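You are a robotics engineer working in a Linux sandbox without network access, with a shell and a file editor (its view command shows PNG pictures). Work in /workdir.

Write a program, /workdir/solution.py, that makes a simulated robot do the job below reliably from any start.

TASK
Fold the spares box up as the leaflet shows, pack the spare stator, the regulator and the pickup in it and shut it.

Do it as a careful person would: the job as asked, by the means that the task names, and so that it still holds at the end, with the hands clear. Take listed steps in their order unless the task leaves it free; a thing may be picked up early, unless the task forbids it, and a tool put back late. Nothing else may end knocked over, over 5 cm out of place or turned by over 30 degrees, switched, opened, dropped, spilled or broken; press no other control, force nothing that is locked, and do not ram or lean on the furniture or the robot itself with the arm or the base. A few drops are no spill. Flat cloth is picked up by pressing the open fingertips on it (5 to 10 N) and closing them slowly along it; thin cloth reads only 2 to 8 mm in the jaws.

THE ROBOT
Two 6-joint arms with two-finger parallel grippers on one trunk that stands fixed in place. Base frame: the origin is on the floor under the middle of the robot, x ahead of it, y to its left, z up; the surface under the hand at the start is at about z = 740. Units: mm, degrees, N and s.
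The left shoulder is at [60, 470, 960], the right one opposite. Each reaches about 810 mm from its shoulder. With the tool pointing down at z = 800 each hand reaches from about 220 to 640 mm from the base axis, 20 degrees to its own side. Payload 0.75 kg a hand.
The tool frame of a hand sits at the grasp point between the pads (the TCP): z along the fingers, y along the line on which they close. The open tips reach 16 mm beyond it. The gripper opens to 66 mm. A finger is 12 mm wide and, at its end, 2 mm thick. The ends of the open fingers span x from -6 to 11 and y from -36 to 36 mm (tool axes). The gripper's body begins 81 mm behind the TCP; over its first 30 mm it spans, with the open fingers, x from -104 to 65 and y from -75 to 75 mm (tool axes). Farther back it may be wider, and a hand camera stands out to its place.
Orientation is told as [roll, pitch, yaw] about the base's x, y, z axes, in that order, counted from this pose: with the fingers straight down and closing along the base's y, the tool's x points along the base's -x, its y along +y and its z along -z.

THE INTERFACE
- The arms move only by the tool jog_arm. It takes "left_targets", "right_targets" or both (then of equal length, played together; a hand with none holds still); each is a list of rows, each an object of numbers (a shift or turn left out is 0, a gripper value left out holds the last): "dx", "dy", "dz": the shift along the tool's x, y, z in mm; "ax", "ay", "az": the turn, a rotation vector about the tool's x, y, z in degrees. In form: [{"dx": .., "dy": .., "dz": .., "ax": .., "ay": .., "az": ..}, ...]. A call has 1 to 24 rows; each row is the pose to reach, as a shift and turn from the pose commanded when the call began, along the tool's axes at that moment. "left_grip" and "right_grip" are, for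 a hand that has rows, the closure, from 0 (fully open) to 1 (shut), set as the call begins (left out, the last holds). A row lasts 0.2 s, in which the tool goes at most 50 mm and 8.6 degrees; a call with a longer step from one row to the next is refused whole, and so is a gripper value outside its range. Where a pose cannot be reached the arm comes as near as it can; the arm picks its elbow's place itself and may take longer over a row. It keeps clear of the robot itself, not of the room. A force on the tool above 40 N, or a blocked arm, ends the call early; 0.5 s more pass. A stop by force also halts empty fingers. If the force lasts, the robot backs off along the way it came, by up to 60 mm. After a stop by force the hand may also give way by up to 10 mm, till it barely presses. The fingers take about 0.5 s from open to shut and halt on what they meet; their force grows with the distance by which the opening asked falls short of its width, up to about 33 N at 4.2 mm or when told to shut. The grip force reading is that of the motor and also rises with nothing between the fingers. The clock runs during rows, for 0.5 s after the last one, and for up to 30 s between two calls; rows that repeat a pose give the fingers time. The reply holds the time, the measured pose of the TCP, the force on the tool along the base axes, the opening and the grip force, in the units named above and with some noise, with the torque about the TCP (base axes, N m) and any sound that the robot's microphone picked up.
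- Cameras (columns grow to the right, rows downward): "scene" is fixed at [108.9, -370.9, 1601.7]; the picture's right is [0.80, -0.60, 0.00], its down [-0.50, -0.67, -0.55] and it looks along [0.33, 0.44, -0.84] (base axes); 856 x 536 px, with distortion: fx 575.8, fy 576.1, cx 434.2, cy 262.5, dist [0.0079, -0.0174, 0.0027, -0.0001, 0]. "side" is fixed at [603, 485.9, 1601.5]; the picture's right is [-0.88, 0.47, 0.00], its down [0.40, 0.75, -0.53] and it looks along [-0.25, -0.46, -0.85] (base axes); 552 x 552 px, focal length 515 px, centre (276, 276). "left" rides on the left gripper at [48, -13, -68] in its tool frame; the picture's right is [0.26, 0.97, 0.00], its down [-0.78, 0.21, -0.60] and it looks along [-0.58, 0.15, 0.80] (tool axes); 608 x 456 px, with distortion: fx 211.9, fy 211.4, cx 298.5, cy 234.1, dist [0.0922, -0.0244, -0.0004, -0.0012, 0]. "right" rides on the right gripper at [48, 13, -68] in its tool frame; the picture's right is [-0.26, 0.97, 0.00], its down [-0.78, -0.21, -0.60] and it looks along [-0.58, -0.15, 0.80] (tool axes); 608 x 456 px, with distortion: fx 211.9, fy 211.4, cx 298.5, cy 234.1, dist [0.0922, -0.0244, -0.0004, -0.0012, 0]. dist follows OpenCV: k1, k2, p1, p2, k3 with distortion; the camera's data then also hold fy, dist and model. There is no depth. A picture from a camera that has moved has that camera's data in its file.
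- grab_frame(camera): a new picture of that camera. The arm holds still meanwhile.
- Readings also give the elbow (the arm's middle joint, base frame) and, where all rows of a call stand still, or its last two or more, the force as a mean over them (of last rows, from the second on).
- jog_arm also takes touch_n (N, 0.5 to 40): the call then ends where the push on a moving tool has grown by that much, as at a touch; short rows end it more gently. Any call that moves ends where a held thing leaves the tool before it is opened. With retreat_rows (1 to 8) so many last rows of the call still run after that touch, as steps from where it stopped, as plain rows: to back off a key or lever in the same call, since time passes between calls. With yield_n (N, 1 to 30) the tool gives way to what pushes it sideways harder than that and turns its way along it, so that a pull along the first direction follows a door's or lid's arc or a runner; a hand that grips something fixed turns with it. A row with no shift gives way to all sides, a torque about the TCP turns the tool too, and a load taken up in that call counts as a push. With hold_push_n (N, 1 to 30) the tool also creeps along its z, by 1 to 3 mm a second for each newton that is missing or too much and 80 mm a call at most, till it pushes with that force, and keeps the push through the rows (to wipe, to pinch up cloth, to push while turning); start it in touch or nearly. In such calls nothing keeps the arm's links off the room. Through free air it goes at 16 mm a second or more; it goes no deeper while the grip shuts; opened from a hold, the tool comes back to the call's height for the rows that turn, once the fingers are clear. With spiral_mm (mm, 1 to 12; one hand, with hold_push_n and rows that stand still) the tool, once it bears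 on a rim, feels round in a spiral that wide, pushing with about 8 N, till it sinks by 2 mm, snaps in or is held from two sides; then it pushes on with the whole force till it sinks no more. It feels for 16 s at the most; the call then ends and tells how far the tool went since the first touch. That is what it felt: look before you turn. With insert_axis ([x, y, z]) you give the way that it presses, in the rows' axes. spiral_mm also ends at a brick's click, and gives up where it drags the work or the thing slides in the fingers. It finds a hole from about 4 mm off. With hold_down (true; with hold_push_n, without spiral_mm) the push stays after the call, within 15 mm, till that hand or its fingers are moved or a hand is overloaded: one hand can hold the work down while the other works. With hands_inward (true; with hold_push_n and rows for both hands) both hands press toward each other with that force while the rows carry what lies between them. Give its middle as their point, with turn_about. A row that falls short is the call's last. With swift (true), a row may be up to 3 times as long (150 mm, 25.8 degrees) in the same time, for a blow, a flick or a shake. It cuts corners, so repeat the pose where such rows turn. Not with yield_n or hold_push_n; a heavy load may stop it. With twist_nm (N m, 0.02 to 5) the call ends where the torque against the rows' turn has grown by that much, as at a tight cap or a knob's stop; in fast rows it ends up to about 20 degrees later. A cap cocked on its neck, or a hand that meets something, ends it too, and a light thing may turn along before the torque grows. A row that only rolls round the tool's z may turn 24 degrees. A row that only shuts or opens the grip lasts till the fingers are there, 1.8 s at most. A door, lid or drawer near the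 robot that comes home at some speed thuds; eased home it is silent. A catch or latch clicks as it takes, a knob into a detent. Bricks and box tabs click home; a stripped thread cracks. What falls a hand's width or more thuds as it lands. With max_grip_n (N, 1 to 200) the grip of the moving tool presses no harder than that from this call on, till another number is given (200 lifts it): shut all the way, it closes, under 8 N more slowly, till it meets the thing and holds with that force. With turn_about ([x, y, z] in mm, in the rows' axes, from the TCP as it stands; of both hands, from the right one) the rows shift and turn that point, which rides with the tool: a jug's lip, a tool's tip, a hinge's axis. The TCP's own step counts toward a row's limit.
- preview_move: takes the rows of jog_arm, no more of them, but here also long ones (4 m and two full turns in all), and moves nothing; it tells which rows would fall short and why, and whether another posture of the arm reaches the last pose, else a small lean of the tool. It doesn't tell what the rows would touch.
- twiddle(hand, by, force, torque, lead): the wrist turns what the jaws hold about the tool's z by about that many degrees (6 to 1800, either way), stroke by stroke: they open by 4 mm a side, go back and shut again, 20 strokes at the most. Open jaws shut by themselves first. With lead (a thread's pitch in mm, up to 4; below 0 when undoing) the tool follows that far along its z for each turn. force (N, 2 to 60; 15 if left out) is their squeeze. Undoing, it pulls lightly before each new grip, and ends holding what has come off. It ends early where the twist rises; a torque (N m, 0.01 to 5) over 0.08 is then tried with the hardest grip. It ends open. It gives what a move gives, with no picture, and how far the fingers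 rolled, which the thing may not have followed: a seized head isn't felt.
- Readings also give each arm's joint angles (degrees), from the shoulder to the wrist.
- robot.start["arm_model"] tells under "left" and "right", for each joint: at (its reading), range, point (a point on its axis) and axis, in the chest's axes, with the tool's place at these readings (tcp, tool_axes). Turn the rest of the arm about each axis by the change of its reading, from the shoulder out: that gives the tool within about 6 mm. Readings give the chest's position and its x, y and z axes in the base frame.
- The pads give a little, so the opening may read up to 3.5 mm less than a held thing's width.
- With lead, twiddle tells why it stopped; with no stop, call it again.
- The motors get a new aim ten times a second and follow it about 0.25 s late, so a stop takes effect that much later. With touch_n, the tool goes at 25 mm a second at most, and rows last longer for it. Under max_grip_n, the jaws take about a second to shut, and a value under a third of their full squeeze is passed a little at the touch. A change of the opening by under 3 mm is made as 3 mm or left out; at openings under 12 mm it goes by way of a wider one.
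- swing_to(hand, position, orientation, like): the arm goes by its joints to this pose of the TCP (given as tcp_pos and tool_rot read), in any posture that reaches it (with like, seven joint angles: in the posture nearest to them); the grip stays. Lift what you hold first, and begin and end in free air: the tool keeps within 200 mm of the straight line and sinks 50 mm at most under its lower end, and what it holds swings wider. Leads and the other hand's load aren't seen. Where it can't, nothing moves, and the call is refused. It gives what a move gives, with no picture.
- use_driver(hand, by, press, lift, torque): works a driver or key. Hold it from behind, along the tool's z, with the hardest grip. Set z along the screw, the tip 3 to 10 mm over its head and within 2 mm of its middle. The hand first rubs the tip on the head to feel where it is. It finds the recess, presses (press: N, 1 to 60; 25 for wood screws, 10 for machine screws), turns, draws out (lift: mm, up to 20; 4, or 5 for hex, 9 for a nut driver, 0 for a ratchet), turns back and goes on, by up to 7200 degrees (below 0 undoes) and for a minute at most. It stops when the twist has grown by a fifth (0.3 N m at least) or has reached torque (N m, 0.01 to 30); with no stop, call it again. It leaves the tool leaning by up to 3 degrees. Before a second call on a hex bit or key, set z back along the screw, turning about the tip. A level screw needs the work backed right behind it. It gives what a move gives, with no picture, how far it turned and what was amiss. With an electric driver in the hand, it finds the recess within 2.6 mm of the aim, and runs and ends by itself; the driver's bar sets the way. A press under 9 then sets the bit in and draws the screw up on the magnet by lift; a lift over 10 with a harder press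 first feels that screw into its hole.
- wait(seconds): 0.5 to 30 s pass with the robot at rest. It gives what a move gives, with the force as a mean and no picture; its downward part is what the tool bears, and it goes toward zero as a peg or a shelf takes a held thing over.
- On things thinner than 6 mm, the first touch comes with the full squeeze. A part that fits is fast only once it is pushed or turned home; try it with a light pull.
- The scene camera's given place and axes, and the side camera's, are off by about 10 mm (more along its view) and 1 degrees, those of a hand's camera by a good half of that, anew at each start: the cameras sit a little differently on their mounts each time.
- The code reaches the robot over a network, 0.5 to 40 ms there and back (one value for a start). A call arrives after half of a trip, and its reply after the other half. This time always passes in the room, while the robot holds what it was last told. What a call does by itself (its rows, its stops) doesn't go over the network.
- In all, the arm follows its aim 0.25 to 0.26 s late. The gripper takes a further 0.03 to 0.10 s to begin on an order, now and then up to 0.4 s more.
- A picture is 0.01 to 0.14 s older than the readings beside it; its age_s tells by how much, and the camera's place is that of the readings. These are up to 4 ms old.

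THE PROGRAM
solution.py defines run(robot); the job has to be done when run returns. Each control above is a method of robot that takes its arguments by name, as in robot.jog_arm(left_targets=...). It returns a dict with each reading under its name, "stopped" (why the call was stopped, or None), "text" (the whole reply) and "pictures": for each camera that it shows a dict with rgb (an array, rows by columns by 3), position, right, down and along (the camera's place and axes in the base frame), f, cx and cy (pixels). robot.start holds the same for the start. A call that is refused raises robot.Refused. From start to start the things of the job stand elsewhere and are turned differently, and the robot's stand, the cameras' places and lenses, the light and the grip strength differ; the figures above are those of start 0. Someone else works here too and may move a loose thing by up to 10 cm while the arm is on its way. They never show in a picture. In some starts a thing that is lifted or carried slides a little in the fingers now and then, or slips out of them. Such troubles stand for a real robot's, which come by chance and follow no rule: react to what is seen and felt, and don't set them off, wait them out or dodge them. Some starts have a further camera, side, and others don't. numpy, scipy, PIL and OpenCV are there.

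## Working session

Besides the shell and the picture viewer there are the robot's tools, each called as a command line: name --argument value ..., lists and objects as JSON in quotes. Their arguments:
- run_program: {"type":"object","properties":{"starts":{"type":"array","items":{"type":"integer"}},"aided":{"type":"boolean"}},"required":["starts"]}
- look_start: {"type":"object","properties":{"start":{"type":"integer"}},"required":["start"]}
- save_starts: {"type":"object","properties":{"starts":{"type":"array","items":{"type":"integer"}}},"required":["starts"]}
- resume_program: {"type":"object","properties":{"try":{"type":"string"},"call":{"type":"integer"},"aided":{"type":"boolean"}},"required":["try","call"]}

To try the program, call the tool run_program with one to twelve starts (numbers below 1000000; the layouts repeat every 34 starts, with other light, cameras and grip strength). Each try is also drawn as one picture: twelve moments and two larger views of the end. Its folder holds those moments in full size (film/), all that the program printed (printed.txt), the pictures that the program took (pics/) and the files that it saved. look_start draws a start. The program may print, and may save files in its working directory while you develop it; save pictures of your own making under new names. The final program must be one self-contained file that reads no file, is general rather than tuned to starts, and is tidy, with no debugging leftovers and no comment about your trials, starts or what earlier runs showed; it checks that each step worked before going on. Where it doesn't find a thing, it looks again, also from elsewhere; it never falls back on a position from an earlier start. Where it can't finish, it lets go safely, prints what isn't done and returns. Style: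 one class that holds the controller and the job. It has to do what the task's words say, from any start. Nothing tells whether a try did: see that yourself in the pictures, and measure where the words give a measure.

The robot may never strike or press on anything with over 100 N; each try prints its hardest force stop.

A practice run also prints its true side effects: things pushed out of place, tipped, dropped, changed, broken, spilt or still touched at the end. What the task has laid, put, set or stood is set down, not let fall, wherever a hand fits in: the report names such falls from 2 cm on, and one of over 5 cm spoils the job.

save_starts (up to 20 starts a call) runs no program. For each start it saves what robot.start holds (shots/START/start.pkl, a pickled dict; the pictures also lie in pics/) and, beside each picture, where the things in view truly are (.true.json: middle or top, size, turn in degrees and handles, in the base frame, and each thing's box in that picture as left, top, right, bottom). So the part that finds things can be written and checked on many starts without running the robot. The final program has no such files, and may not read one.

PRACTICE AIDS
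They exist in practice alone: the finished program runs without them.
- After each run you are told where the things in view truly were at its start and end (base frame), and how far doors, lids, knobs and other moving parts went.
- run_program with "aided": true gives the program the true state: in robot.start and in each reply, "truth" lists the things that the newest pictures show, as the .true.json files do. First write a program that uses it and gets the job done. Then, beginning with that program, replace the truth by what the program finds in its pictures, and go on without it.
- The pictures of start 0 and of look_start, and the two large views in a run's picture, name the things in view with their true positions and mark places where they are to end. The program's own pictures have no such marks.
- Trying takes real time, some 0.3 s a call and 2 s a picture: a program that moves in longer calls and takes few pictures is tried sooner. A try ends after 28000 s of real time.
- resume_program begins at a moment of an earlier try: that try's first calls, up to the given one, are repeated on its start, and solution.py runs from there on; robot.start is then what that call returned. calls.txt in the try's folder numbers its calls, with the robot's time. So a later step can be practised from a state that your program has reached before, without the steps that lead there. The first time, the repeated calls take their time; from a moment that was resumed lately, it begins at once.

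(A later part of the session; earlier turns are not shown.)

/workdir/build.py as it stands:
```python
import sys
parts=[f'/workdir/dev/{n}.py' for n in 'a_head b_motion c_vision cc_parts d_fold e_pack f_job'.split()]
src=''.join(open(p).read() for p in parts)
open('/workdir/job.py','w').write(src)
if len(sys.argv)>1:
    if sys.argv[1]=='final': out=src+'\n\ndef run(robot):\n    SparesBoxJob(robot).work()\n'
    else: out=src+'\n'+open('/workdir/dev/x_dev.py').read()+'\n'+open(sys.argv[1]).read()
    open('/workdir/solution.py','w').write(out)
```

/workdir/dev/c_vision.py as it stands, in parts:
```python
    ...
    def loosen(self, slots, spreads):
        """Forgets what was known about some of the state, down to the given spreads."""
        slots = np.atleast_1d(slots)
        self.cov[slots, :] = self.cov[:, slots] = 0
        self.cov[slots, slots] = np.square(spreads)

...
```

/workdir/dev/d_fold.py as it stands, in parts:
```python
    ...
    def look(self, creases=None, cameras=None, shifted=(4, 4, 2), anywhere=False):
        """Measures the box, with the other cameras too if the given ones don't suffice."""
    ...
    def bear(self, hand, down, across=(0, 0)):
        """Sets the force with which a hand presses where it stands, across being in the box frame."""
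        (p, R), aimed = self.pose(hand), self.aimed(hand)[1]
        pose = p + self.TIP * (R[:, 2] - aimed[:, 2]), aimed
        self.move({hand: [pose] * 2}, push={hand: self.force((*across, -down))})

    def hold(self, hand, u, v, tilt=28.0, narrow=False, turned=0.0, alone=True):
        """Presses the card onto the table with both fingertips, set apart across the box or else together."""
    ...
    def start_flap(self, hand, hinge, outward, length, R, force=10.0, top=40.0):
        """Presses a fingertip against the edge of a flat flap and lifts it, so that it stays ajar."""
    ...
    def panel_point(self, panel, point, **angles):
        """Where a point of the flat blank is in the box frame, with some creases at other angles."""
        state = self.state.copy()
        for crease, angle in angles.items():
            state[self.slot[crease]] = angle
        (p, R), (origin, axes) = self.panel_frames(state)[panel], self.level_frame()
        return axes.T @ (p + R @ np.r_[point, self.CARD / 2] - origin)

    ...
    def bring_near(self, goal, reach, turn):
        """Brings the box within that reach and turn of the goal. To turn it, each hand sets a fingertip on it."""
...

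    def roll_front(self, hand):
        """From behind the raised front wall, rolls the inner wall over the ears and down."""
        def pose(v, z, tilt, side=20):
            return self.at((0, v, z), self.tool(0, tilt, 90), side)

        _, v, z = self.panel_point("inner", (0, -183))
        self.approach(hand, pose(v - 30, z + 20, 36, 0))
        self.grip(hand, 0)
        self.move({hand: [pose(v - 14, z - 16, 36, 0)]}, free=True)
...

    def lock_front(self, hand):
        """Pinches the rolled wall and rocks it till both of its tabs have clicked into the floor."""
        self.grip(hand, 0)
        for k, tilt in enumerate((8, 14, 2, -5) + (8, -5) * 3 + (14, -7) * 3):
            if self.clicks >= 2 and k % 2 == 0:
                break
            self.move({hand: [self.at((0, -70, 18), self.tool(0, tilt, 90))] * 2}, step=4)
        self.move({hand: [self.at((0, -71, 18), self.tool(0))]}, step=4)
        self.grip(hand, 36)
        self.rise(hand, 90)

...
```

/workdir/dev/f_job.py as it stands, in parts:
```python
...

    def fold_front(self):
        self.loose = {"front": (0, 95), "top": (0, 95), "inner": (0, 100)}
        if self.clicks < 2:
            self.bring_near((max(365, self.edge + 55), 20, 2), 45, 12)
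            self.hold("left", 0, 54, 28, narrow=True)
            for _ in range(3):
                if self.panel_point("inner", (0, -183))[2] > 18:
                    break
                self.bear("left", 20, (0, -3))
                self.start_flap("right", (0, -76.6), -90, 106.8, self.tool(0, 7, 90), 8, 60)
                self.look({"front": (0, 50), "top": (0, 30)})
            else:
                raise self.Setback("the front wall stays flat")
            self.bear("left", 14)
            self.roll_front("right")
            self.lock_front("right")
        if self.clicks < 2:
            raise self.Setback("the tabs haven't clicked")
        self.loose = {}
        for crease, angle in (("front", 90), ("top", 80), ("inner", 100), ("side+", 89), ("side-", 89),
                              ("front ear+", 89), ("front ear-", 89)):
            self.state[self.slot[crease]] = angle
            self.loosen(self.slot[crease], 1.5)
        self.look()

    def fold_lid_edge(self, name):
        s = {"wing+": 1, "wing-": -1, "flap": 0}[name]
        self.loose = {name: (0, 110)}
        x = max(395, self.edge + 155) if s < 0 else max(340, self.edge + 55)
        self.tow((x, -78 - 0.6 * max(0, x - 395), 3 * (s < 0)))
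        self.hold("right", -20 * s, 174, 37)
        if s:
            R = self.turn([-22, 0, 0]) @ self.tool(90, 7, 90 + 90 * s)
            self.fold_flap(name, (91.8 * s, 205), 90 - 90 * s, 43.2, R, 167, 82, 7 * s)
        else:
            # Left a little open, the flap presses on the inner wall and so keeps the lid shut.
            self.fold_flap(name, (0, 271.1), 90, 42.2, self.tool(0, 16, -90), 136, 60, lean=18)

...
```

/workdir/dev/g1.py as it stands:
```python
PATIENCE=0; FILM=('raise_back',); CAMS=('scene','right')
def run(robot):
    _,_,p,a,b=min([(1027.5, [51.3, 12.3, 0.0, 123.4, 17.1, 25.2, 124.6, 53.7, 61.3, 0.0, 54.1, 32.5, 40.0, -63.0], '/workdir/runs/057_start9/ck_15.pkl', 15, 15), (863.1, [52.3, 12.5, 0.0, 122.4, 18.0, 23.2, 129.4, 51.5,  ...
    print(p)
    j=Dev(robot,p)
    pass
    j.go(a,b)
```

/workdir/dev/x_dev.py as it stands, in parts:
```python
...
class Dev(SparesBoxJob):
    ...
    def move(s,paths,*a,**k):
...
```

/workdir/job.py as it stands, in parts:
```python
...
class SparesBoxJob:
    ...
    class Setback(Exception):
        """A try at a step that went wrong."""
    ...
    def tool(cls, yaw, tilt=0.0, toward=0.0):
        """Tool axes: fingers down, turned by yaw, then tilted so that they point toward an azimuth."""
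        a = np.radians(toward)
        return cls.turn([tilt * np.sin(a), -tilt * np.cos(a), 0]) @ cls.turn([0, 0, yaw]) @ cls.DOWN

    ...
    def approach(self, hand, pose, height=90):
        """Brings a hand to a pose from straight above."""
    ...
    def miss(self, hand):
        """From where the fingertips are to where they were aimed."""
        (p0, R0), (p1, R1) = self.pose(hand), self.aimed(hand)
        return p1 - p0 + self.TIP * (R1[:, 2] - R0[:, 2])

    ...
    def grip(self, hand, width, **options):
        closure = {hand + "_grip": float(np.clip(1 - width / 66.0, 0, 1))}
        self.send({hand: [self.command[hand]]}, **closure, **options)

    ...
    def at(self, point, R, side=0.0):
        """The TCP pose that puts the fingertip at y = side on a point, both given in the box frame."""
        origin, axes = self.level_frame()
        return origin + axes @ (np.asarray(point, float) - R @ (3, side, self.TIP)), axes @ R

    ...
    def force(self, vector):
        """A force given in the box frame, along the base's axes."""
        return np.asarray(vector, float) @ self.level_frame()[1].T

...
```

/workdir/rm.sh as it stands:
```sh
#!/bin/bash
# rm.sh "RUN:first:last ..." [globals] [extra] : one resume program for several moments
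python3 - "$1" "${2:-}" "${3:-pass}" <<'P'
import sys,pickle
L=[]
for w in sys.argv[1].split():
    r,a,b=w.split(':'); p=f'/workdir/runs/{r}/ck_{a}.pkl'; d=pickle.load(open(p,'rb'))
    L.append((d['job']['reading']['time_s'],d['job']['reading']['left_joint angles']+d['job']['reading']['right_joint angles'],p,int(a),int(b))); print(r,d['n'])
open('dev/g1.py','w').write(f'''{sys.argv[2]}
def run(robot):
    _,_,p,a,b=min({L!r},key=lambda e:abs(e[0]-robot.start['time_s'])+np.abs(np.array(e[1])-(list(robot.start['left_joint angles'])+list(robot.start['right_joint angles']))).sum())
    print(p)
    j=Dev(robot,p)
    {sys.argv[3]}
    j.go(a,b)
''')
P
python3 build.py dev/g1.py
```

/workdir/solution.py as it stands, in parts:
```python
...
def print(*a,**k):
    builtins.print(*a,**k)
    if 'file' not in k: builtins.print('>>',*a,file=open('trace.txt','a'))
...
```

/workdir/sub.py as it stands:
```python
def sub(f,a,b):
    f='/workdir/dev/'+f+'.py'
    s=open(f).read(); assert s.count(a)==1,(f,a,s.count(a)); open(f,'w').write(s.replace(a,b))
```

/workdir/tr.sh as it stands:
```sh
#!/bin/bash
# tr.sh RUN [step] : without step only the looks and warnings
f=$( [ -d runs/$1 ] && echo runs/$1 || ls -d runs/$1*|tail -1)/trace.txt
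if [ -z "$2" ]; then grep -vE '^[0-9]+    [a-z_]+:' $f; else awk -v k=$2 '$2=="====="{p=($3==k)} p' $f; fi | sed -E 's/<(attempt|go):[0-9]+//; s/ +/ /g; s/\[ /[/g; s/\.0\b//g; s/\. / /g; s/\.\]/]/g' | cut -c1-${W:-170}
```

```bash
cd /workdir && W=200 ./tr.sh 063_start52 | sed -n '/===== 7/,/===== 11/p' | grep -E "turn_in|=====" | cut -c1-200; ./rm.sh "063_start52:11:11 063_start54:11:11" "PATIENCE=0; FILM=('roll_front','arc'); CAMS=('left','scene')"
```

```text
253 ===== 7 turn the ears in ('back ear-',) 374 12:39
260 L hold:946<turn_in:1495 2 417 0.73 [400.2 17.1 2.7] [394, 20] 3 
269 L fold_ear:1081<turn_in:1501 2 197 0.84 [398.4 16.3 3 ] [393, 18] 3 back ear-=-43/-43 side-=93/93
280 L turn_in:1502 4 689 0.73 [394.5 17.6 4.2] [388, 20] 4 back ear-=59/90 side-=90/90
286 L fold_ear:1081<turn_in:1501 2 219 0.86 [393.8 17.3 4 ] [388, 20] 4 back ear-=70/90 side-=91/90
297 L turn_in:1502 4 687 0.72 [393.4 17.6 4.2] [387, 20] 5 back ear-=95/94 side-=90/89
297 ===== 8 turn the ears in ('back ear+',) 440.9 13:48
312 L fold_ear:1081<turn_in:1501 2 215 0.66 [342.5 21.2 0.7] [337, 23] 1 back ear+=-38/-39 side+=89/89
323 L turn_in:1502 4 588 0.68 [342 21 0.6] [336, 23] 1 back ear+=89/90 side+=89/89
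323 ===== 9 turn the ears in ('front ear+',) 480.8 14:31
332 L hold:946<turn_in:1495 2 413 0.74 [341.5 20.1 0.5] [336, 22] 1 
342 L fold_ear:1081<turn_in:1501 2 234 0.69 [343.5 18.3 0.3] [337, 19] 1 front ear+=-40/-39 side+=90/89
354 L turn_in:1502 4 597 0.64 [347 15.1 1.1] [341, 17] 1 front ear+=86/86 side+=89/89
354 ===== 10 turn the ears in ('front ear-',) 533.1 15:18
369 L fold_ear:1081<turn_in:1501 2 149 0.64 [388.1 22.8 0.7] [383, 25] 1 front ear-=-43/-42 side-=89/89
381 L turn_in:1502 4 691 0.68 [381.5 22.7 -2 ] [375, 25] -2 front ear-=87/87 side-=90/90
381 ===== 11 roll the front wall over and lock it () 575.2 16:00
063_start52 381
063_start54 410
```

resume_program --try "063_start52" --call 381 --aided true

```text
start 52: the program ran to its end; ended at 654 s after 75 calls; force stops 0; side effects: kit box is still touched; picture: runs/064_start52/film.png
truly, at the start (base frame, mm): spares box middle [335.0, 206.0, 741.0], turned 10.0 degrees; spare stator middle [503.0, -89.0, 753.0], turned 176.0 degrees; spares box inside top [335.0, 208.0, 743.0], turned 10.0 degrees; regulator middle [291.0, -180.0, 751.0], turned 9.0 degrees; pickup middle [439.0, 3.0, 750.0], turned 49.0 degrees; spares box right side middle [455.0, 226.0, 741.0], turned to 0.0 degrees (shut 90.0, open 0.0); spares box front wall middle [352.0, 105.0, 741.0], turned to -0.0 degrees (shut 90.0, open 0.0); spares box back wall middle [318.0, 307.0, 741.0], turned to -0.0 degrees (shut 90.0, open 0.0); spares box wall top middle [357.0, 77.0, 741.0], turned to -0.0 degrees (shut 90.0, open 0.0); spares box right front ear middle [472.0, 125.0, 741.0], turned to -0.0 degrees (shut 90.0, open 0.0); spares box right back ear middle [438.0, 327.0, 741.0], turned to 0.0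 degrees (shut 90.0, open 0.0); spares box inner wall middle [361.0, 49.0, 741.0], turned to -0.0 degrees (shut 90.0, open 0.0); spares box left side middle [214.0, 186.0, 741.0], turned to 0.0 degrees (shut 90.0, open 0.0); spares box left front ear middle [231.0, 85.0, 741.0], turned to -0.0 degrees (shut 90.0, open 0.0); spares box left back ear middle [198.0, 286.0, 741.0], turned to 0.0 degrees (shut 90.0, open 0.0); spares box lid middle [302.0, 403.0, 741.0], turned to 0.0 degrees (shut 90.0, open 0.0)
truly, at the end (base frame, mm): spares box middle [377.0, 27.0, 741.0], turned -1.0 degrees; spare stator middle [507.0, -271.0, 753.0], turned 153.0 degrees; spares box inside top [377.0, 29.0, 743.0], turned -1.0 degrees; regulator middle [295.0, -262.0, 751.0], turned -1.0 degrees; pickup middle [401.0, -250.0, 750.0], turned 30.0 degrees; spares box back wall middle [379.0, 130.0, 742.0], turned to 0.2 degrees (shut 90.0, open 0.0); spares box wall top middle [375.0, -46.0, 793.0], turned to 80.1 degrees (shut 90.0, open 0.0); spares box right back ear middle [447.0, 99.0, 767.0], turned to 89.1 degrees (shut 90.0, open 0.0); spares box left back ear middle [311.0, 100.0, 767.0], turned to 93.2 degrees (shut 90.0, open 0.0); spares box inner wall middle [375.0, -42.0, 769.0], turned to 99.0 degrees (shut 90.0, open 0.0); spares box front wall middle [375.0, -50.0, 767.0], turned to 89.5 degrees (shut 90.0, open 0.0); spares box right side middle [473.0, 25.0, 767.0], turned to 89.9 degrees (shut 90.0, open 0.0); spares box left side middle [281.0, 29.0, 767.0], turned to 90.1 degrees (shut 90.0, open 0.0); spares box lid middle [381.0, 226.0, 742.0], turned to -0.3 degrees (shut 90.0, open 0.0); spares box right lid wing middle [493.0, 227.0, 742.0], turned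 to 0.4 degrees (shut 90.0, open 0.0); spares box left lid wing middle [270.0, 232.0, 742.0], turned to 0.9 degrees (shut 90.0, open 0.0)
truly, parts that move: spares box right side turns from 90 (shut) to 0 (open) degrees: 0 at the start, 0 to 161.2 on the way, 89.9 at the end; spares box front wall turns from 90 (shut) to 0 (open) degrees: -0 at the start, -4.4 to 90.6 on the way, 89.5 at the end; spares box back wall turns from 90 (shut) to 0 (open) degrees: -0 at the start, -2.8 to 0.9 on the way, 0.2 at the end; spares box wall top turns from 90 (shut) to 0 (open) degrees: -0 at the start, -0.4 to 98.6 on the way, 80.1 at the end; spares box right front ear turns from 90 (shut) to 0 (open) degrees: -0 at the start, -78.7 to 163 on the way, 89.6 at the end; spares box right back ear turns from 90 (shut) to 0 (open) degrees: 0 at the start, -78.7 to 163.3 on the way, 89.1 at the end; spares box inner wall turns from 90 (shut) to 0 (open) degrees: -0 at the start, -0 to 109 on the way, 99 at the end; spares box left side turns from 90 (shut) to 0 (open) degrees: 0 at the start, 0 to 161.8 on the way, 90.1 at the end
/workdir/runs/063_start52/ck_11.pkl
DONE 456
```

resume_program --try "063_start54" --call 410 --aided true

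```text
start 54: the program ran to its end; ended at 685 s after 73 calls; force stops 0; side effects: kit box is still touched; picture: runs/065_start54/film.png
truly, at the start (base frame, mm): spares box middle [498.0, 254.0, 741.0], turned 22.0 degrees; spare stator middle [562.0, -245.0, 753.0], turned 39.0 degrees; spares box inside top [498.0, 255.0, 743.0], turned 22.0 degrees; regulator middle [419.0, -214.0, 751.0], turned 35.0 degrees; pickup middle [443.0, -17.0, 750.0], turned -108.0 degrees; spares box back wall middle [459.0, 348.0, 741.0], turned to -0.0 degrees (shut 90.0, open 0.0); spares box left back ear middle [347.0, 301.0, 741.0], turned to 0.0 degrees (shut 90.0, open 0.0); spares box left side middle [385.0, 207.0, 741.0], turned to 0.0 degrees (shut 90.0, open 0.0); spares box lid middle [423.0, 438.0, 741.0], turned to 0.0 degrees (shut 90.0, open 0.0); spares box right back ear middle [573.0, 394.0, 741.0], turned to 0.0 degrees (shut 90.0, open 0.0); spares box right side middle [611.0, 300.0, 741.0], turned to 0.0 degrees (shut 90.0, open 0.0); spares box left lid wing middle [318.0, 398.0, 741.0], turned to 0.0 degrees (shut 90.0, open 0.0); spares box front wall middle [537.0, 159.0, 741.0], turned to -0.0 degrees (shut 90.0, open 0.0); spares box right lid wing middle [525.0, 483.0, 741.0], turned to 0.0 degrees (shut 90.0, open 0.0); spares box wall top middle [548.0, 132.0, 741.0], turned to -0.0 degrees (shut 90.0, open 0.0); spares box left front ear middle [424.0, 112.0, 741.0], turned to -0.0 degrees (shut 90.0, open 0.0)
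truly, at the end (base frame, mm): spares box middle [390.0, 28.0, 741.0], turned 2.0 degrees; spare stator middle [562.0, -245.0, 753.0], turned 39.0 degrees; spares box inside top [390.0, 30.0, 743.0], turned 2.0 degrees; regulator middle [373.0, -259.0, 751.0], turned 33.0 degrees; pickup middle [472.0, -307.0, 750.0], turned -137.0 degrees; spares box back wall middle [387.0, 131.0, 741.0], turned to 0.1 degrees (shut 90.0, open 0.0); spares box wall top middle [392.0, -45.0, 793.0], turned to 79.4 degrees (shut 90.0, open 0.0); spares box right back ear middle [456.0, 104.0, 767.0], turned to 88.4 degrees (shut 90.0, open 0.0); spares box left back ear middle [320.0, 100.0, 767.0], turned to 88.3 degrees (shut 90.0, open 0.0); spares box inner wall middle [392.0, -41.0, 769.0], turned to 99.6 degrees (shut 90.0, open 0.0); spares box front wall middle [393.0, -48.0, 767.0], turned to 89.5 degrees (shut 90.0, open 0.0); spares box right side middle [487.0, 31.0, 767.0], turned to 90.1 degrees (shut 90.0, open 0.0); spares box left side middle [294.0, 26.0, 767.0], turned to 90.1 degrees (shut 90.0, open 0.0); spares box lid middle [384.0, 228.0, 742.0], turned to -0.1 degrees (shut 90.0, open 0.0); spares box right lid wing middle [496.0, 234.0, 742.0], turned to 0.3 degrees (shut 90.0, open 0.0); spares box left lid wing middle [273.0, 228.0, 742.0], turned to 0.2 degrees (shut 90.0, open 0.0)
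truly, parts that move: spares box back wall turns from 90 (shut) to 0 (open) degrees: -0 at the start, -3.2 to 0.4 on the way, 0.1 at the end; spares box left back ear turns from 90 (shut) to 0 (open) degrees: 0 at the start, -78.8 to 163.9 on the way, 88.3 at the end; spares box left side turns from 90 (shut) to 0 (open) degrees: 0 at the start, 0 to 161.8 on the way, 90.1 at the end; spares box lid turns from 90 (shut) to 0 (open) degrees: 0 at the start, -0.2 to 3.5 on the way, -0.1 at the end; spares box right back ear turns from 90 (shut) to 0 (open) degrees: 0 at the start, -78.8 to 163.4 on the way, 88.4 at the end; spares box right side turns from 90 (shut) to 0 (open) degrees: 0 at the start, 0 to 161.3 on the way, 90.1 at the end; spares box left lid wing turns from 90 (shut) to 0 (open) degrees: 0 at the start, 0 to 0.3 on the way, 0.2 at the end; spares box front wall turns from 90 (shut) to 0 (open) degrees: -0 at the start, -2.4 to 90.6 on the way, 89.5 at the end
/workdir/runs/063_start54/ck_11.pkl
DONE 483
```

```bash
cd /workdir && for r in 064 065; do W=150 ./tr.sh $r 11 | sed -n '/front=/,$p' | grep -v "^[0-9]* \(rise\|lock\)" | cut -c1-130| head -44; done
```

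```text
411 L fold_front:1528 4 545 0.62 [382.2 22.9 -2.2] [376, 25] -2 front=17/15 top=1/7
412 bear:940<fold_front:1531 l tip [1.3 54 3.3] miss [0.1 0.1 -0.1] F [3 -6 17] w 0
416 roll_front:1161<fold_front:1532 r tip [-0.6 -193.1 16.5] miss [0.6 0.9 0.8] F [-2 -2 2] w 0
418 T [376, 25, 741] -2 0 side-=90 side+=89 front ear-=87 front ear+=86 back ear-=93 back ear+=89 front=15 top=7
419 roll_front:1162<fold_front:1532 r tip [-2.3 -176 16.6] miss [2.3 -0.2 0.7] F [-3 -9 5] w 0
421 T [376, 26, 741] -2 0 
422 roll_front:1165<fold_front:1532 r tip [-4.6 -74.4 83.2] miss [4.6 -4.6 -1.2] F [-1 -4 2] w 0
424 T [377, 26, 741] -1 0 front ear-=89 front ear+=89 front=85 top=14 inner=5
425 roll_front:1167<fold_front:1532 r tip [-2.7 -88.7 71.2] miss [2.7 -5.6 -2 ] F [0 -1 1] w 39.9
427 T [377, 26, 741] -1 0 front=87 top=12
428 arc:1171<roll_front:1175 r tip [-4.9 -69.1 63.7] miss [4.9 -2.5 1.1] F [-4 -9 2] w 39.5
430 T [377, 27, 741] -1 0 front=91 top=37 inner=12
431 arc:1171<roll_front:1177 r tip [-4.6 -63.2 53.9] miss [4.6 -2.3 -0.3] F [-4 -3 6] w 40.2
433 T [377, 27, 741] -1 0 top=63
434 arc:1171<roll_front:1178 r tip [-4.2 -62.9 34.8] miss [4.2 -3.4 -1.4] F [-2 -1 8] w 40.2
436 T [377, 27, 741] -1 0 top=98
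437 arc:1171<roll_front:1184 r tip [-4.2 -67.1 26.8] miss [4.2 -1.6 -0.7] F [-1 3 9] w 40.9
439 T [377, 27, 741] -1 0 inner=34
440 roll_front:1185<fold_front:1532 r tip [-1.5 -66.5 20.8] miss [1.4 -5.5 -4.8] F [-2 -1 6] w 40.2
442 T [377, 27, 741] -1 0 inner=48
449 # ['heard: click, click']
456 L fold_front:1541 4 438 0.58 [383.1 25.9 -1.6] [377, 27] -1 
>> DONE 456
438 L fold_front:1528 4 619 0.74 [392.8 22 0.6] [391, 25] 1 front=18/20 top=2/0
439 bear:940<fold_front:1531 l tip [-0.9 56.2 3.9] miss [0.7 -1.3 -0.1] F [5 -6 12] w 0
443 roll_front:1161<fold_front:1532 r tip [1.3 -193.1 17.8] miss [-1.2 2.1 2.7] F [-3 -1 2] w 0
445 T [390, 27, 741] 1 0 side-=90 side+=88 front ear-=86 front ear+=86 back ear-=88 back ear+=88 front=20
446 roll_front:1162<fold_front:1532 r tip [-1.3 -171 22.1] miss [1.4 -4.1 -1.6] F [-4 -5 3] w 0
448 T [391, 29, 741] 2 0 
449 roll_front:1165<fold_front:1532 r tip [-2.3 -74.8 82.7] miss [2.3 -4.2 -0.7] F [-2 -4 1] w 0
451 T [391, 30, 741] 2 0 front ear-=89 front ear+=89 front=86 top=6 inner=5
452 roll_front:1167<fold_front:1532 r tip [-2.1 -89.3 72.2] miss [2.2 -5 -3 ] F [0 -1 1] w 39.9
454 T [391, 30, 741] 2 0 
455 arc:1171<roll_front:1175 r tip [-2.8 -69.2 66 ] miss [2.9 -2.5 -1.1] F [-4 -8 3] w 39.6
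457 T [391, 30, 741] 2 0 front=91 top=30 inner=12
458 arc:1171<roll_front:1177 r tip [-2.2 -62.2 56.9] miss [2.3 -3.3 -3.3] F [-3 -2 7] w 40.3
460 T [391, 30, 741] 2 0 top=57
461 arc:1171<roll_front:1178 r tip [-2.4 -62.9 37.2] miss [2.5 -3.5 -3.9] F [-1 1 9] w 40.6
463 T [391, 30, 741] 2 0 side+=90 front=87 top=97
464 arc:1171<roll_front:1184 r tip [-2.4 -67.2 28.1] miss [2.4 -1.5 -2 ] F [-2 3 9] w 40.9
466 T [391, 30, 741] 2 0 inner=38
467 roll_front:1185<fold_front:1532 r tip [1.4 -67.7 21.3] miss [-1.4 -4.3 -5.3] F [-2 -1 6] w 40.3
469 T [391, 30, 741] 2 0 inner=56
476 # ['heard: click, click']
483 L fold_front:1541 4 577 0.68 [391.9 25.4 0.8] [390, 28] 2 
>> DONE 483
```

```bash
cd /workdir && cat > peek.py <<'E'
import cv2,numpy as np
def run(robot):
    T={}; ims=[]
    for c in ('left','right','scene'):
        r=robot.grab_frame(camera=c)
        for t in r['truth']:
            if 'now' in t: T[t['name'].replace('spares box ','')]=t['now']
        if c!='scene': ims.append(r['pictures'][c]['rgb'][:,:,::-1])
    cv2.imwrite('peek.png',np.hstack(ims))
    print({k:v for k,v in T.items() if 'back' not in k and 'lid' not in k})
E
cp peek.py solution.py
```

```text
(no output)
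```

resume_program --try "063_start52" --call 421 --aided true

```text
start 52: the program ran to its end; ended at 639 s after 3 calls; force stops 0; side effects: kit box is still touched; kit box inner is still touched; picture: runs/066_start52/film.png
truly, at the start (base frame, mm): spares box middle [335.0, 206.0, 741.0], turned 10.0 degrees; spare stator middle [503.0, -89.0, 753.0], turned 176.0 degrees; spares box inside top [335.0, 208.0, 743.0], turned 10.0 degrees; regulator middle [291.0, -180.0, 751.0], turned 9.0 degrees; pickup middle [439.0, 3.0, 750.0], turned 49.0 degrees; spares box right side middle [455.0, 226.0, 741.0], turned to 0.0 degrees (shut 90.0, open 0.0); spares box front wall middle [352.0, 105.0, 741.0], turned to -0.0 degrees (shut 90.0, open 0.0); spares box back wall middle [318.0, 307.0, 741.0], turned to -0.0 degrees (shut 90.0, open 0.0); spares box wall top middle [357.0, 77.0, 741.0], turned to -0.0 degrees (shut 90.0, open 0.0); spares box right front ear middle [472.0, 125.0, 741.0], turned to -0.0 degrees (shut 90.0, open 0.0); spares box right back ear middle [438.0, 327.0, 741.0], turned to 0.0 degrees (shut 90.0, open 0.0); spares box inner wall middle [361.0, 49.0, 741.0], turned to -0.0 degrees (shut 90.0, open 0.0); spares box left side middle [214.0, 186.0, 741.0], turned to 0.0 degrees (shut 90.0, open 0.0); spares box left front ear middle [231.0, 85.0, 741.0], turned to -0.0 degrees (shut 90.0, open 0.0); spares box left back ear middle [198.0, 286.0, 741.0], turned to 0.0 degrees (shut 90.0, open 0.0); spares box lid middle [302.0, 403.0, 741.0], turned to 0.0 degrees (shut 90.0, open 0.0)
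truly, at the end (base frame, mm): spares box middle [375.0, 30.0, 741.0], turned -1.0 degrees; spare stator middle [507.0, -271.0, 753.0], turned 153.0 degrees; spares box inside top [375.0, 32.0, 743.0], turned -1.0 degrees; regulator middle [295.0, -262.0, 751.0], turned -1.0 degrees; pickup middle [401.0, -250.0, 750.0], turned 30.0 degrees; spares box wall top middle [374.0, -46.0, 792.0], turned to 93.8 degrees (shut 90.0, open 0.0); spares box front wall middle [373.0, -48.0, 767.0], turned to 86.0 degrees (shut 90.0, open 0.0); spares box inner wall middle [374.0, -19.0, 786.0], turned to 15.3 degrees (shut 90.0, open 0.0); spares box back wall middle [378.0, 133.0, 741.0], turned to 0.1 degrees (shut 90.0, open 0.0); spares box right back ear middle [445.0, 102.0, 767.0], turned to 89.1 degrees (shut 90.0, open 0.0); spares box right front ear middle [441.0, -45.0, 767.0], turned to 89.4 degrees (shut 90.0, open 0.0); spares box left back ear middle [309.0, 104.0, 767.0], turned to 93.3 degrees (shut 90.0, open 0.0); spares box left front ear middle [306.0, -42.0, 767.0], turned to 89.4 degrees (shut 90.0, open 0.0); spares box right side middle [472.0, 28.0, 767.0], turned to 89.9 degrees (shut 90.0, open 0.0); spares box left side middle [279.0, 33.0, 767.0], turned to 90.0 degrees (shut 90.0, open 0.0); spares box lid middle [380.0, 229.0, 742.0], turned to -0.1 degrees (shut 90.0, open 0.0)
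truly, parts that move: spares box right side turns from 90 (shut) to 0 (open) degrees: 0 at the start, 0 to 89.9 on the way, 89.9 at the end; spares box front wall turns from 90 (shut) to 0 (open) degrees: -0 at the start, -0 to 90.6 on the way, 86 at the end; spares box back wall turns from 90 (shut) to 0 (open) degrees: -0 at the start, -1.4 to 0.2 on the way, 0.1 at the end; spares box wall top turns from 90 (shut) to 0 (open) degrees: -0 at the start, -0.1 to 93.8 on the way, 93.8 at the end; spares box right front ear turns from 90 (shut) to 0 (open) degrees: -0 at the start, -0 to 90.1 on the way, 89.4 at the end; spares box right back ear turns from 90 (shut) to 0 (open) degrees: 0 at the start, 0 to 89.1 on the way, 89.1 at the end; spares box inner wall turns from 90 (shut) to 0 (open) degrees: -0 at the start, -0 to 15.3 on the way, 15.3 at the end; spares box left side turns from 90 (shut) to 0 (open) degrees: 0 at the start, 0 to 90.4 on the way, 90 at the end
{'wall top': 93.8, 'front wall': 86.0, 'inner wall': 15.3, 'right front ear': 89.4, 'left front ear': 89.4, 'right side': 89.9, 'left side': 90.0}
```

resume_program --try "063_start52" --call 427 --aided true

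```text
start 52: the program ran to its end; ended at 649 s after 3 calls; force stops 0; side effects: kit box is still touched; kit box inner is still touched; picture: runs/067_start52/film.png
truly, at the start (base frame, mm): spares box middle [335.0, 206.0, 741.0], turned 10.0 degrees; spare stator middle [503.0, -89.0, 753.0], turned 176.0 degrees; spares box inside top [335.0, 208.0, 743.0], turned 10.0 degrees; regulator middle [291.0, -180.0, 751.0], turned 9.0 degrees; pickup middle [439.0, 3.0, 750.0], turned 49.0 degrees; spares box right side middle [455.0, 226.0, 741.0], turned to 0.0 degrees (shut 90.0, open 0.0); spares box front wall middle [352.0, 105.0, 741.0], turned to -0.0 degrees (shut 90.0, open 0.0); spares box back wall middle [318.0, 307.0, 741.0], turned to -0.0 degrees (shut 90.0, open 0.0); spares box wall top middle [357.0, 77.0, 741.0], turned to -0.0 degrees (shut 90.0, open 0.0); spares box right front ear middle [472.0, 125.0, 741.0], turned to -0.0 degrees (shut 90.0, open 0.0); spares box right back ear middle [438.0, 327.0, 741.0], turned to 0.0 degrees (shut 90.0, open 0.0); spares box inner wall middle [361.0, 49.0, 741.0], turned to -0.0 degrees (shut 90.0, open 0.0); spares box left side middle [214.0, 186.0, 741.0], turned to 0.0 degrees (shut 90.0, open 0.0); spares box left front ear middle [231.0, 85.0, 741.0], turned to -0.0 degrees (shut 90.0, open 0.0); spares box left back ear middle [198.0, 286.0, 741.0], turned to 0.0 degrees (shut 90.0, open 0.0); spares box lid middle [302.0, 403.0, 741.0], turned to 0.0 degrees (shut 90.0, open 0.0)
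truly, at the end (base frame, mm): spares box middle [376.0, 31.0, 741.0], turned -1.0 degrees; spare stator middle [507.0, -271.0, 753.0], turned 153.0 degrees; spares box inside top [376.0, 33.0, 743.0], turned -1.0 degrees; regulator middle [295.0, -262.0, 751.0], turned -1.0 degrees; pickup middle [401.0, -250.0, 750.0], turned 30.0 degrees; spares box wall top middle [373.0, -58.0, 791.0], turned to 92.5 degrees (shut 90.0, open 0.0); spares box inner wall middle [374.0, -30.0, 792.0], turned to 15.1 degrees (shut 90.0, open 0.0); spares box front wall middle [374.0, -54.0, 766.0], turned to 71.8 degrees (shut 90.0, open 0.0); spares box back wall middle [378.0, 133.0, 741.0], turned to 0.1 degrees (shut 90.0, open 0.0); spares box right back ear middle [445.0, 103.0, 767.0], turned to 89.1 degrees (shut 90.0, open 0.0); spares box right front ear middle [441.0, -43.0, 767.0], turned to 91.0 degrees (shut 90.0, open 0.0); spares box left back ear middle [309.0, 104.0, 767.0], turned to 93.2 degrees (shut 90.0, open 0.0); spares box left front ear middle [307.0, -40.0, 767.0], turned to 91.1 degrees (shut 90.0, open 0.0); spares box right side middle [472.0, 29.0, 767.0], turned to 90.1 degrees (shut 90.0, open 0.0); spares box left side middle [279.0, 33.0, 767.0], turned to 90.1 degrees (shut 90.0, open 0.0); spares box lid middle [380.0, 230.0, 742.0], turned to -0.1 degrees (shut 90.0, open 0.0)
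truly, parts that move: spares box right side turns from 90 (shut) to 0 (open) degrees: 0 at the start, 0 to 90.1 on the way, 90.1 at the end; spares box front wall turns from 90 (shut) to 0 (open) degrees: -0 at the start, -0 to 86 on the way, 71.8 at the end; spares box back wall turns from 90 (shut) to 0 (open) degrees: -0 at the start, -0 to 0.1 on the way, 0.1 at the end; spares box wall top turns from 90 (shut) to 0 (open) degrees: -0 at the start, -0 to 93.8 on the way, 92.5 at the end; spares box right front ear turns from 90 (shut) to 0 (open) degrees: -0 at the start, -0 to 91 on the way, 91 at the end; spares box right back ear turns from 90 (shut) to 0 (open) degrees: 0 at the start, 0 to 89.1 on the way, 89.1 at the end; spares box inner wall turns from 90 (shut) to 0 (open) degrees: -0 at the start, -0 to 15.2 on the way, 15.1 at the end; spares box left side turns from 90 (shut) to 0 (open) degrees: 0 at the start, 0 to 90.1 on the way, 90.1 at the end
{'wall top': 92.5, 'inner wall': 15.1, 'front wall': 71.8, 'right front ear': 91.0, 'left front ear': 91.1, 'right side': 90.1, 'left side': 90.1}
```

```bash
cd /workdir && python3 - <<'E'
from sub import sub
s=open('dev/d_fold.py').read()
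a=s.index('    def roll_front(self, hand):'); b=s.index('    def lock_front(self, hand):')
new='''    def over_front(self, v, z, tilt, side=21.5):
        """The pose in which the fingers come from ahead of the box, the one at y = side being at v and z."""
        return self.at((0, v, z), self.tool(0, tilt, 90), side)

    def raise_front(self, hand):
        """Pushes the front wall upright and tips the inner wall over, ending with a finger on each."""
        pose, nudge = self.over_front, {hand: self.force((0, 2.5, 0))}
        if self.angle("top") + self.angle("inner") > 35:
            self.grip(hand, 43)
            self.approach(hand, pose(-135, 62, 45))
            self.move({hand: [pose(-52, 70, 45)]}, step=6, push=nudge)
            return
        _, v, z = self.panel_point("inner", (0, -183))
        self.approach(hand, pose(v - 30, z + 20, 36, 0))
        self.grip(hand, 0)
        self.move({hand: [pose(v - 14, z - 16, 36, 0)]}, free=True)
        self.move({hand: [pose(v + 2, z - 16, 36, 0)] * 2}, step=4, push=nudge)
        angles = np.linspace(np.arctan2(z - 16, -79 - v), np.pi / 2, 20)[1:]
        radii = np.interp(angles, (0.6, 1.4), (np.hypot(z - 16, -79 - v) - 2, 82))
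        self.move({hand: [pose(-79 - r * np.cos(a), r * np.sin(a), 38, 0) for a, r in zip(angles, radii)]}, push=nudge)
        self.move({hand: [pose(-79, 84, 40)]}, step=7, push=nudge, **{hand + "_grip": 1 - 43 / 66})
        self.arc(hand, 8, 40, -75, (0, 3, -1))

    def arc(self, hand, first, last, hinge, push):
        """Leads the inner finger round the front wall's upper edge. Tells whether the card gave way."""
        angles = np.radians(np.linspace(first, last, int(abs(last - first) / 8) + 1))
        poses = [self.over_front(hinge + 34 * np.sin(a), 53 + 32 * np.cos(a), np.interp(a, (0.3, 1.3), (40, 25)))
                 for a in angles]
        self.move({hand: poses}, step=50, push={hand: self.force(push)})
        return self.miss(hand)[2] > -9

    def roll_front(self, hand):
        """Rolls the inner wall down over the ears, while the outer finger keeps the front wall up."""
        for hinge in (-76, -72, -79):
            self.arc(hand, 56, 72, hinge, (0, 0, -2))
            if self.arc(hand, 80, 112, hinge, (0, 0, -3)) and self.arc(hand, 120, 128, hinge + 1, (0, -2, -4)):
                self.move({hand: [self.over_front(hinge + 27, 24, 12), self.over_front(-50, 16, 0)]}, step=4,
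                          push={hand: self.force((0, -1, 0))})
                return
            self.arc(hand, 96, 48, hinge, (0, 0, 0))
        raise self.Setback("the inner wall doesn't pass the ears")

'''
open('dev/d_fold.py','w').write(s[:a]+new+s[b:])
s=open('dev/f_job.py').read()
a=s.index('    def fold_front(self):'); b=s.index('    def fold_lid_edge(self, name):')
new='''    def fold_front(self):
        self.loose = {"front": (0, 95), "top": (0, 95), "inner": (0, 100)}
        if self.clicks < 2:
            self.bring_near((max(365, self.edge + 55), 20, 2), 45, 12)
            self.hold("left", 0, 54, 28, narrow=True)
            self.bear("left", 20, (0, -3))
            for _ in range(4):
                if self.angle("front") > 30 or self.panel_point("inner", (0, -183))[2] > 18:
                    break
                self.start_flap("right", (0, -76.6), -90, 106.8, self.tool(0, 7, 90), 8, 60)
                self.look({"front": (0, 50), "top": (0, 30)})
            else:
                raise self.Setback("the front wall stays flat")
            self.raise_front("right")
            self.roll_front("right")
            self.lock_front("right")
        if self.clicks < 2:
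            raise self.Setback("the tabs haven't clicked")
        self.loose = {}
        for crease, angle in (("front", 90), ("top", 80), ("inner", 100), ("side+", 89), ("side-", 89),
                              ("front ear+", 89), ("front ear-", 89)):
            self.state[self.slot[crease]] = angle
            self.loosen(self.slot[crease], 1.5)
        self.look()

'''
open('dev/f_job.py','w').write(s[:a]+new+s[b:])
E
cat >> dev/x_dev.py <<'E'
    def queue(s):
        L=open('/workdir/queue.txt').read().split('\n'); open('/workdir/queue.txt','w').write('\n'.join(L[1:])); print('CASE',L[0]); exec(L[0],{'j':s,'np':np,'G':globals()})
    def before(s,name,f,times=1):
        g=getattr(Dev,name); n=[times]
        def w(self,*a,**k):
            n[0]-=1
            if n[0]>=0: f()
            return g(self,*a,**k)
        setattr(Dev,name,w)
    def off(s,u,v,yaw=0): s.state[s.slot['place']]+=s.force((u,v,0))+(0,0,yaw)
    def fail(s): raise s.Setback('test')
E
cat > queue.txt <<'E'
j.before('raise_front',lambda:j.off(0,-6))
j.before('raise_front',lambda:j.off(0,6))
j.before('lock_front',j.fail); G['PATIENCE']=1
j.before('roll_front',lambda:(j.arc('right',56,112,-80,(0,0,-2)),j.fail())); G['PATIENCE']=1
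E
./rm.sh "063_start52:11:11 063_start54:11:11" "PATIENCE=0" "j.queue()"
```

```text
063_start52 381
063_start54 410
```

resume_program --try "063_start52" --call 381 --aided true

```text
start 52: the program ran to its end; ended at 647 s after 52 calls; force stops 0; side effects: kit box is still touched; picture: runs/068_start52/film.png
truly, at the start (base frame, mm): spares box middle [335.0, 206.0, 741.0], turned 10.0 degrees; spare stator middle [503.0, -89.0, 753.0], turned 176.0 degrees; spares box inside top [335.0, 208.0, 743.0], turned 10.0 degrees; regulator middle [291.0, -180.0, 751.0], turned 9.0 degrees; pickup middle [439.0, 3.0, 750.0], turned 49.0 degrees; spares box right side middle [455.0, 226.0, 741.0], turned to 0.0 degrees (shut 90.0, open 0.0); spares box front wall middle [352.0, 105.0, 741.0], turned to -0.0 degrees (shut 90.0, open 0.0); spares box back wall middle [318.0, 307.0, 741.0], turned to -0.0 degrees (shut 90.0, open 0.0); spares box wall top middle [357.0, 77.0, 741.0], turned to -0.0 degrees (shut 90.0, open 0.0); spares box right front ear middle [472.0, 125.0, 741.0], turned to -0.0 degrees (shut 90.0, open 0.0); spares box right back ear middle [438.0, 327.0, 741.0], turned to 0.0 degrees (shut 90.0, open 0.0); spares box inner wall middle [361.0, 49.0, 741.0], turned to -0.0 degrees (shut 90.0, open 0.0); spares box left side middle [214.0, 186.0, 741.0], turned to 0.0 degrees (shut 90.0, open 0.0); spares box left front ear middle [231.0, 85.0, 741.0], turned to -0.0 degrees (shut 90.0, open 0.0); spares box left back ear middle [198.0, 286.0, 741.0], turned to 0.0 degrees (shut 90.0, open 0.0); spares box lid middle [302.0, 403.0, 741.0], turned to 0.0 degrees (shut 90.0, open 0.0)
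truly, at the end (base frame, mm): spares box middle [376.0, 22.0, 741.0], turned -2.0 degrees; spare stator middle [507.0, -271.0, 753.0], turned 153.0 degrees; spares box inside top [376.0, 24.0, 743.0], turned -2.0 degrees; regulator middle [295.0, -262.0, 751.0], turned -1.0 degrees; pickup middle [401.0, -250.0, 750.0], turned 30.0 degrees; spares box back wall middle [380.0, 124.0, 742.0], turned to 0.4 degrees (shut 90.0, open 0.0); spares box wall top middle [374.0, -51.0, 793.0], turned to 79.6 degrees (shut 90.0, open 0.0); spares box right back ear middle [447.0, 94.0, 767.0], turned to 89.1 degrees (shut 90.0, open 0.0); spares box left back ear middle [310.0, 96.0, 767.0], turned to 93.2 degrees (shut 90.0, open 0.0); spares box inner wall middle [374.0, -47.0, 769.0], turned to 99.4 degrees (shut 90.0, open 0.0); spares box front wall middle [374.0, -54.0, 767.0], turned to 89.5 degrees (shut 90.0, open 0.0); spares box right side middle [473.0, 19.0, 767.0], turned to 89.2 degrees (shut 90.0, open 0.0); spares box left side middle [280.0, 26.0, 767.0], turned to 89.4 degrees (shut 90.0, open 0.0); spares box lid middle [383.0, 221.0, 742.0], turned to -0.5 degrees (shut 90.0, open 0.0); spares box right lid wing middle [495.0, 221.0, 742.0], turned to 0.4 degrees (shut 90.0, open 0.0); spares box left lid wing middle [272.0, 228.0, 742.0], turned to 0.9 degrees (shut 90.0, open 0.0)
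truly, parts that move: spares box right side turns from 90 (shut) to 0 (open) degrees: 0 at the start, 0 to 90 on the way, 89.2 at the end; spares box front wall turns from 90 (shut) to 0 (open) degrees: -0 at the start, -0 to 90.5 on the way, 89.5 at the end; spares box back wall turns from 90 (shut) to 0 (open) degrees: -0 at the start, -1.4 to 0.6 on the way, 0.4 at the end; spares box wall top turns from 90 (shut) to 0 (open) degrees: -0 at the start, -0 to 97.9 on the way, 79.6 at the end; spares box right front ear turns from 90 (shut) to 0 (open) degrees: -0 at the start, -0 to 90.1 on the way, 89.6 at the end; spares box right back ear turns from 90 (shut) to 0 (open) degrees: 0 at the start, 0 to 89.1 on the way, 89.1 at the end; spares box inner wall turns from 90 (shut) to 0 (open) degrees: -0 at the start, -0 to 106.9 on the way, 99.4 at the end; spares box left side turns from 90 (shut) to 0 (open) degrees: 0 at the start, 0 to 90.4 on the way, 89.4 at the end
/workdir/runs/063_start52/ck_11.pkl
CASE j.before('raise_front',lambda:j.off(0,-6))
DONE 433
```

resume_program --try "063_start52" --call 381 --aided true

```text
start 52: the program ran to its end; ended at 647 s after 52 calls; force stops 0; side effects: kit box is still touched; picture: runs/069_start52/film.png
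truly, at the start (base frame, mm): spares box middle [335.0, 206.0, 741.0], turned 10.0 degrees; spare stator middle [503.0, -89.0, 753.0], turned 176.0 degrees; spares box inside top [335.0, 208.0, 743.0], turned 10.0 degrees; regulator middle [291.0, -180.0, 751.0], turned 9.0 degrees; pickup middle [439.0, 3.0, 750.0], turned 49.0 degrees; spares box right side middle [455.0, 226.0, 741.0], turned to 0.0 degrees (shut 90.0, open 0.0); spares box front wall middle [352.0, 105.0, 741.0], turned to -0.0 degrees (shut 90.0, open 0.0); spares box back wall middle [318.0, 307.0, 741.0], turned to -0.0 degrees (shut 90.0, open 0.0); spares box wall top middle [357.0, 77.0, 741.0], turned to -0.0 degrees (shut 90.0, open 0.0); spares box right front ear middle [472.0, 125.0, 741.0], turned to -0.0 degrees (shut 90.0, open 0.0); spares box right back ear middle [438.0, 327.0, 741.0], turned to 0.0 degrees (shut 90.0, open 0.0); spares box inner wall middle [361.0, 49.0, 741.0], turned to -0.0 degrees (shut 90.0, open 0.0); spares box left side middle [214.0, 186.0, 741.0], turned to 0.0 degrees (shut 90.0, open 0.0); spares box left front ear middle [231.0, 85.0, 741.0], turned to -0.0 degrees (shut 90.0, open 0.0); spares box left back ear middle [198.0, 286.0, 741.0], turned to 0.0 degrees (shut 90.0, open 0.0); spares box lid middle [302.0, 403.0, 741.0], turned to 0.0 degrees (shut 90.0, open 0.0)
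truly, at the end (base frame, mm): spares box middle [376.0, 27.0, 741.0], turned -1.0 degrees; spare stator middle [507.0, -271.0, 753.0], turned 153.0 degrees; spares box inside top [376.0, 29.0, 743.0], turned -1.0 degrees; regulator middle [295.0, -262.0, 751.0], turned -1.0 degrees; pickup middle [401.0, -250.0, 750.0], turned 30.0 degrees; spares box back wall middle [378.0, 129.0, 742.0], turned to 0.3 degrees (shut 90.0, open 0.0); spares box wall top middle [375.0, -46.0, 793.0], turned to 79.5 degrees (shut 90.0, open 0.0); spares box right back ear middle [446.0, 99.0, 767.0], turned to 89.1 degrees (shut 90.0, open 0.0); spares box left back ear middle [310.0, 100.0, 767.0], turned to 93.2 degrees (shut 90.0, open 0.0); spares box inner wall middle [375.0, -43.0, 769.0], turned to 99.6 degrees (shut 90.0, open 0.0); spares box front wall middle [375.0, -50.0, 767.0], turned to 89.5 degrees (shut 90.0, open 0.0); spares box right side middle [473.0, 25.0, 767.0], turned to 88.8 degrees (shut 90.0, open 0.0); spares box left side middle [280.0, 29.0, 767.0], turned to 90.2 degrees (shut 90.0, open 0.0); spares box lid middle [381.0, 226.0, 742.0], turned to -0.3 degrees (shut 90.0, open 0.0); spares box right lid wing middle [492.0, 227.0, 742.0], turned to 0.4 degrees (shut 90.0, open 0.0); spares box left lid wing middle [269.0, 232.0, 742.0], turned to 0.9 degrees (shut 90.0, open 0.0)
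truly, parts that move: spares box right side turns from 90 (shut) to 0 (open) degrees: 0 at the start, 0 to 90 on the way, 88.8 at the end; spares box front wall turns from 90 (shut) to 0 (open) degrees: -0 at the start, -0 to 90.6 on the way, 89.5 at the end; spares box back wall turns from 90 (shut) to 0 (open) degrees: -0 at the start, -1.4 to 0.3 on the way, 0.3 at the end; spares box wall top turns from 90 (shut) to 0 (open) degrees: -0 at the start, -0 to 98.5 on the way, 79.5 at the end; spares box right front ear turns from 90 (shut) to 0 (open) degrees: -0 at the start, -0 to 90.5 on the way, 89.6 at the end; spares box right back ear turns from 90 (shut) to 0 (open) degrees: 0 at the start, 0 to 89.1 on the way, 89.1 at the end; spares box inner wall turns from 90 (shut) to 0 (open) degrees: -0 at the start, -0 to 107.5 on the way, 99.6 at the end; spares box left side turns from 90 (shut) to 0 (open) degrees: 0 at the start, 0 to 90.4 on the way, 90.2 at the end
/workdir/runs/063_start52/ck_11.pkl
CASE j.before('raise_front',lambda:j.off(0,6))
DONE 433
```

resume_program --try "063_start52" --call 381 --aided true

```text
start 52: the program ran to its end; ended at 638 s after 40 calls; force stops 0; side effects: kit box is still touched; kit box inner is still touched; picture: runs/070_start52/film.png
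truly, at the start (base frame, mm): spares box middle [335.0, 206.0, 741.0], turned 10.0 degrees; spare stator middle [503.0, -89.0, 753.0], turned 176.0 degrees; spares box inside top [335.0, 208.0, 743.0], turned 10.0 degrees; regulator middle [291.0, -180.0, 751.0], turned 9.0 degrees; pickup middle [439.0, 3.0, 750.0], turned 49.0 degrees; spares box right side middle [455.0, 226.0, 741.0], turned to 0.0 degrees (shut 90.0, open 0.0); spares box front wall middle [352.0, 105.0, 741.0], turned to -0.0 degrees (shut 90.0, open 0.0); spares box back wall middle [318.0, 307.0, 741.0], turned to -0.0 degrees (shut 90.0, open 0.0); spares box wall top middle [357.0, 77.0, 741.0], turned to -0.0 degrees (shut 90.0, open 0.0); spares box right front ear middle [472.0, 125.0, 741.0], turned to -0.0 degrees (shut 90.0, open 0.0); spares box right back ear middle [438.0, 327.0, 741.0], turned to 0.0 degrees (shut 90.0, open 0.0); spares box inner wall middle [361.0, 49.0, 741.0], turned to -0.0 degrees (shut 90.0, open 0.0); spares box left side middle [214.0, 186.0, 741.0], turned to 0.0 degrees (shut 90.0, open 0.0); spares box left front ear middle [231.0, 85.0, 741.0], turned to -0.0 degrees (shut 90.0, open 0.0); spares box left back ear middle [198.0, 286.0, 741.0], turned to 0.0 degrees (shut 90.0, open 0.0); spares box lid middle [302.0, 403.0, 741.0], turned to 0.0 degrees (shut 90.0, open 0.0)
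truly, at the end (base frame, mm): spares box middle [377.0, 23.0, 741.0], turned -2.0 degrees; spare stator middle [507.0, -271.0, 753.0], turned 153.0 degrees; spares box inside top [377.0, 25.0, 743.0], turned -2.0 degrees; regulator middle [295.0, -262.0, 751.0], turned -1.0 degrees; pickup middle [401.0, -250.0, 750.0], turned 30.0 degrees; spares box front wall middle [375.0, -53.0, 767.0], turned to 90.5 degrees (shut 90.0, open 0.0); spares box inner wall middle [376.0, -32.0, 771.0], turned to 45.6 degrees (shut 90.0, open 0.0); spares box wall top middle [375.0, -50.0, 792.0], turned to 98.2 degrees (shut 90.0, open 0.0); spares box back wall middle [380.0, 125.0, 742.0], turned to 0.3 degrees (shut 90.0, open 0.0); spares box right front ear middle [442.0, -52.0, 767.0], turned to 90.0 degrees (shut 90.0, open 0.0); spares box right back ear middle [447.0, 95.0, 767.0], turned to 89.1 degrees (shut 90.0, open 0.0); spares box left front ear middle [308.0, -48.0, 767.0], turned to 90.0 degrees (shut 90.0, open 0.0); spares box left back ear middle [311.0, 96.0, 767.0], turned to 93.3 degrees (shut 90.0, open 0.0); spares box right side middle [474.0, 20.0, 767.0], turned to 90.0 degrees (shut 90.0, open 0.0); spares box left side middle [281.0, 26.0, 767.0], turned to 90.2 degrees (shut 90.0, open 0.0); spares box lid middle [383.0, 222.0, 742.0], turned to -0.3 degrees (shut 90.0, open 0.0)
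truly, parts that move: spares box right side turns from 90 (shut) to 0 (open) degrees: 0 at the start, 0 to 90 on the way, 90 at the end; spares box front wall turns from 90 (shut) to 0 (open) degrees: -0 at the start, -0 to 90.6 on the way, 90.5 at the end; spares box back wall turns from 90 (shut) to 0 (open) degrees: -0 at the start, -1.4 to 0.3 on the way, 0.3 at the end; spares box wall top turns from 90 (shut) to 0 (open) degrees: -0 at the start, -0 to 98.5 on the way, 98.2 at the end; spares box right front ear turns from 90 (shut) to 0 (open) degrees: -0 at the start, -0 to 90.1 on the way, 90 at the end; spares box right back ear turns from 90 (shut) to 0 (open) degrees: 0 at the start, 0 to 89.1 on the way, 89.1 at the end; spares box inner wall turns from 90 (shut) to 0 (open) degrees: -0 at the start, -0 to 45.6 on the way, 45.6 at the end; spares box left side turns from 90 (shut) to 0 (open) degrees: 0 at the start, 0 to 90.4 on the way, 90.2 at the end
/workdir/runs/063_start52/ck_11.pkl
CASE j.before('lock_front',j.fail); G['PATIENCE']=1
Trying to roll the front wall over and lock it: test.
GAVE UP 11 enough 421
```

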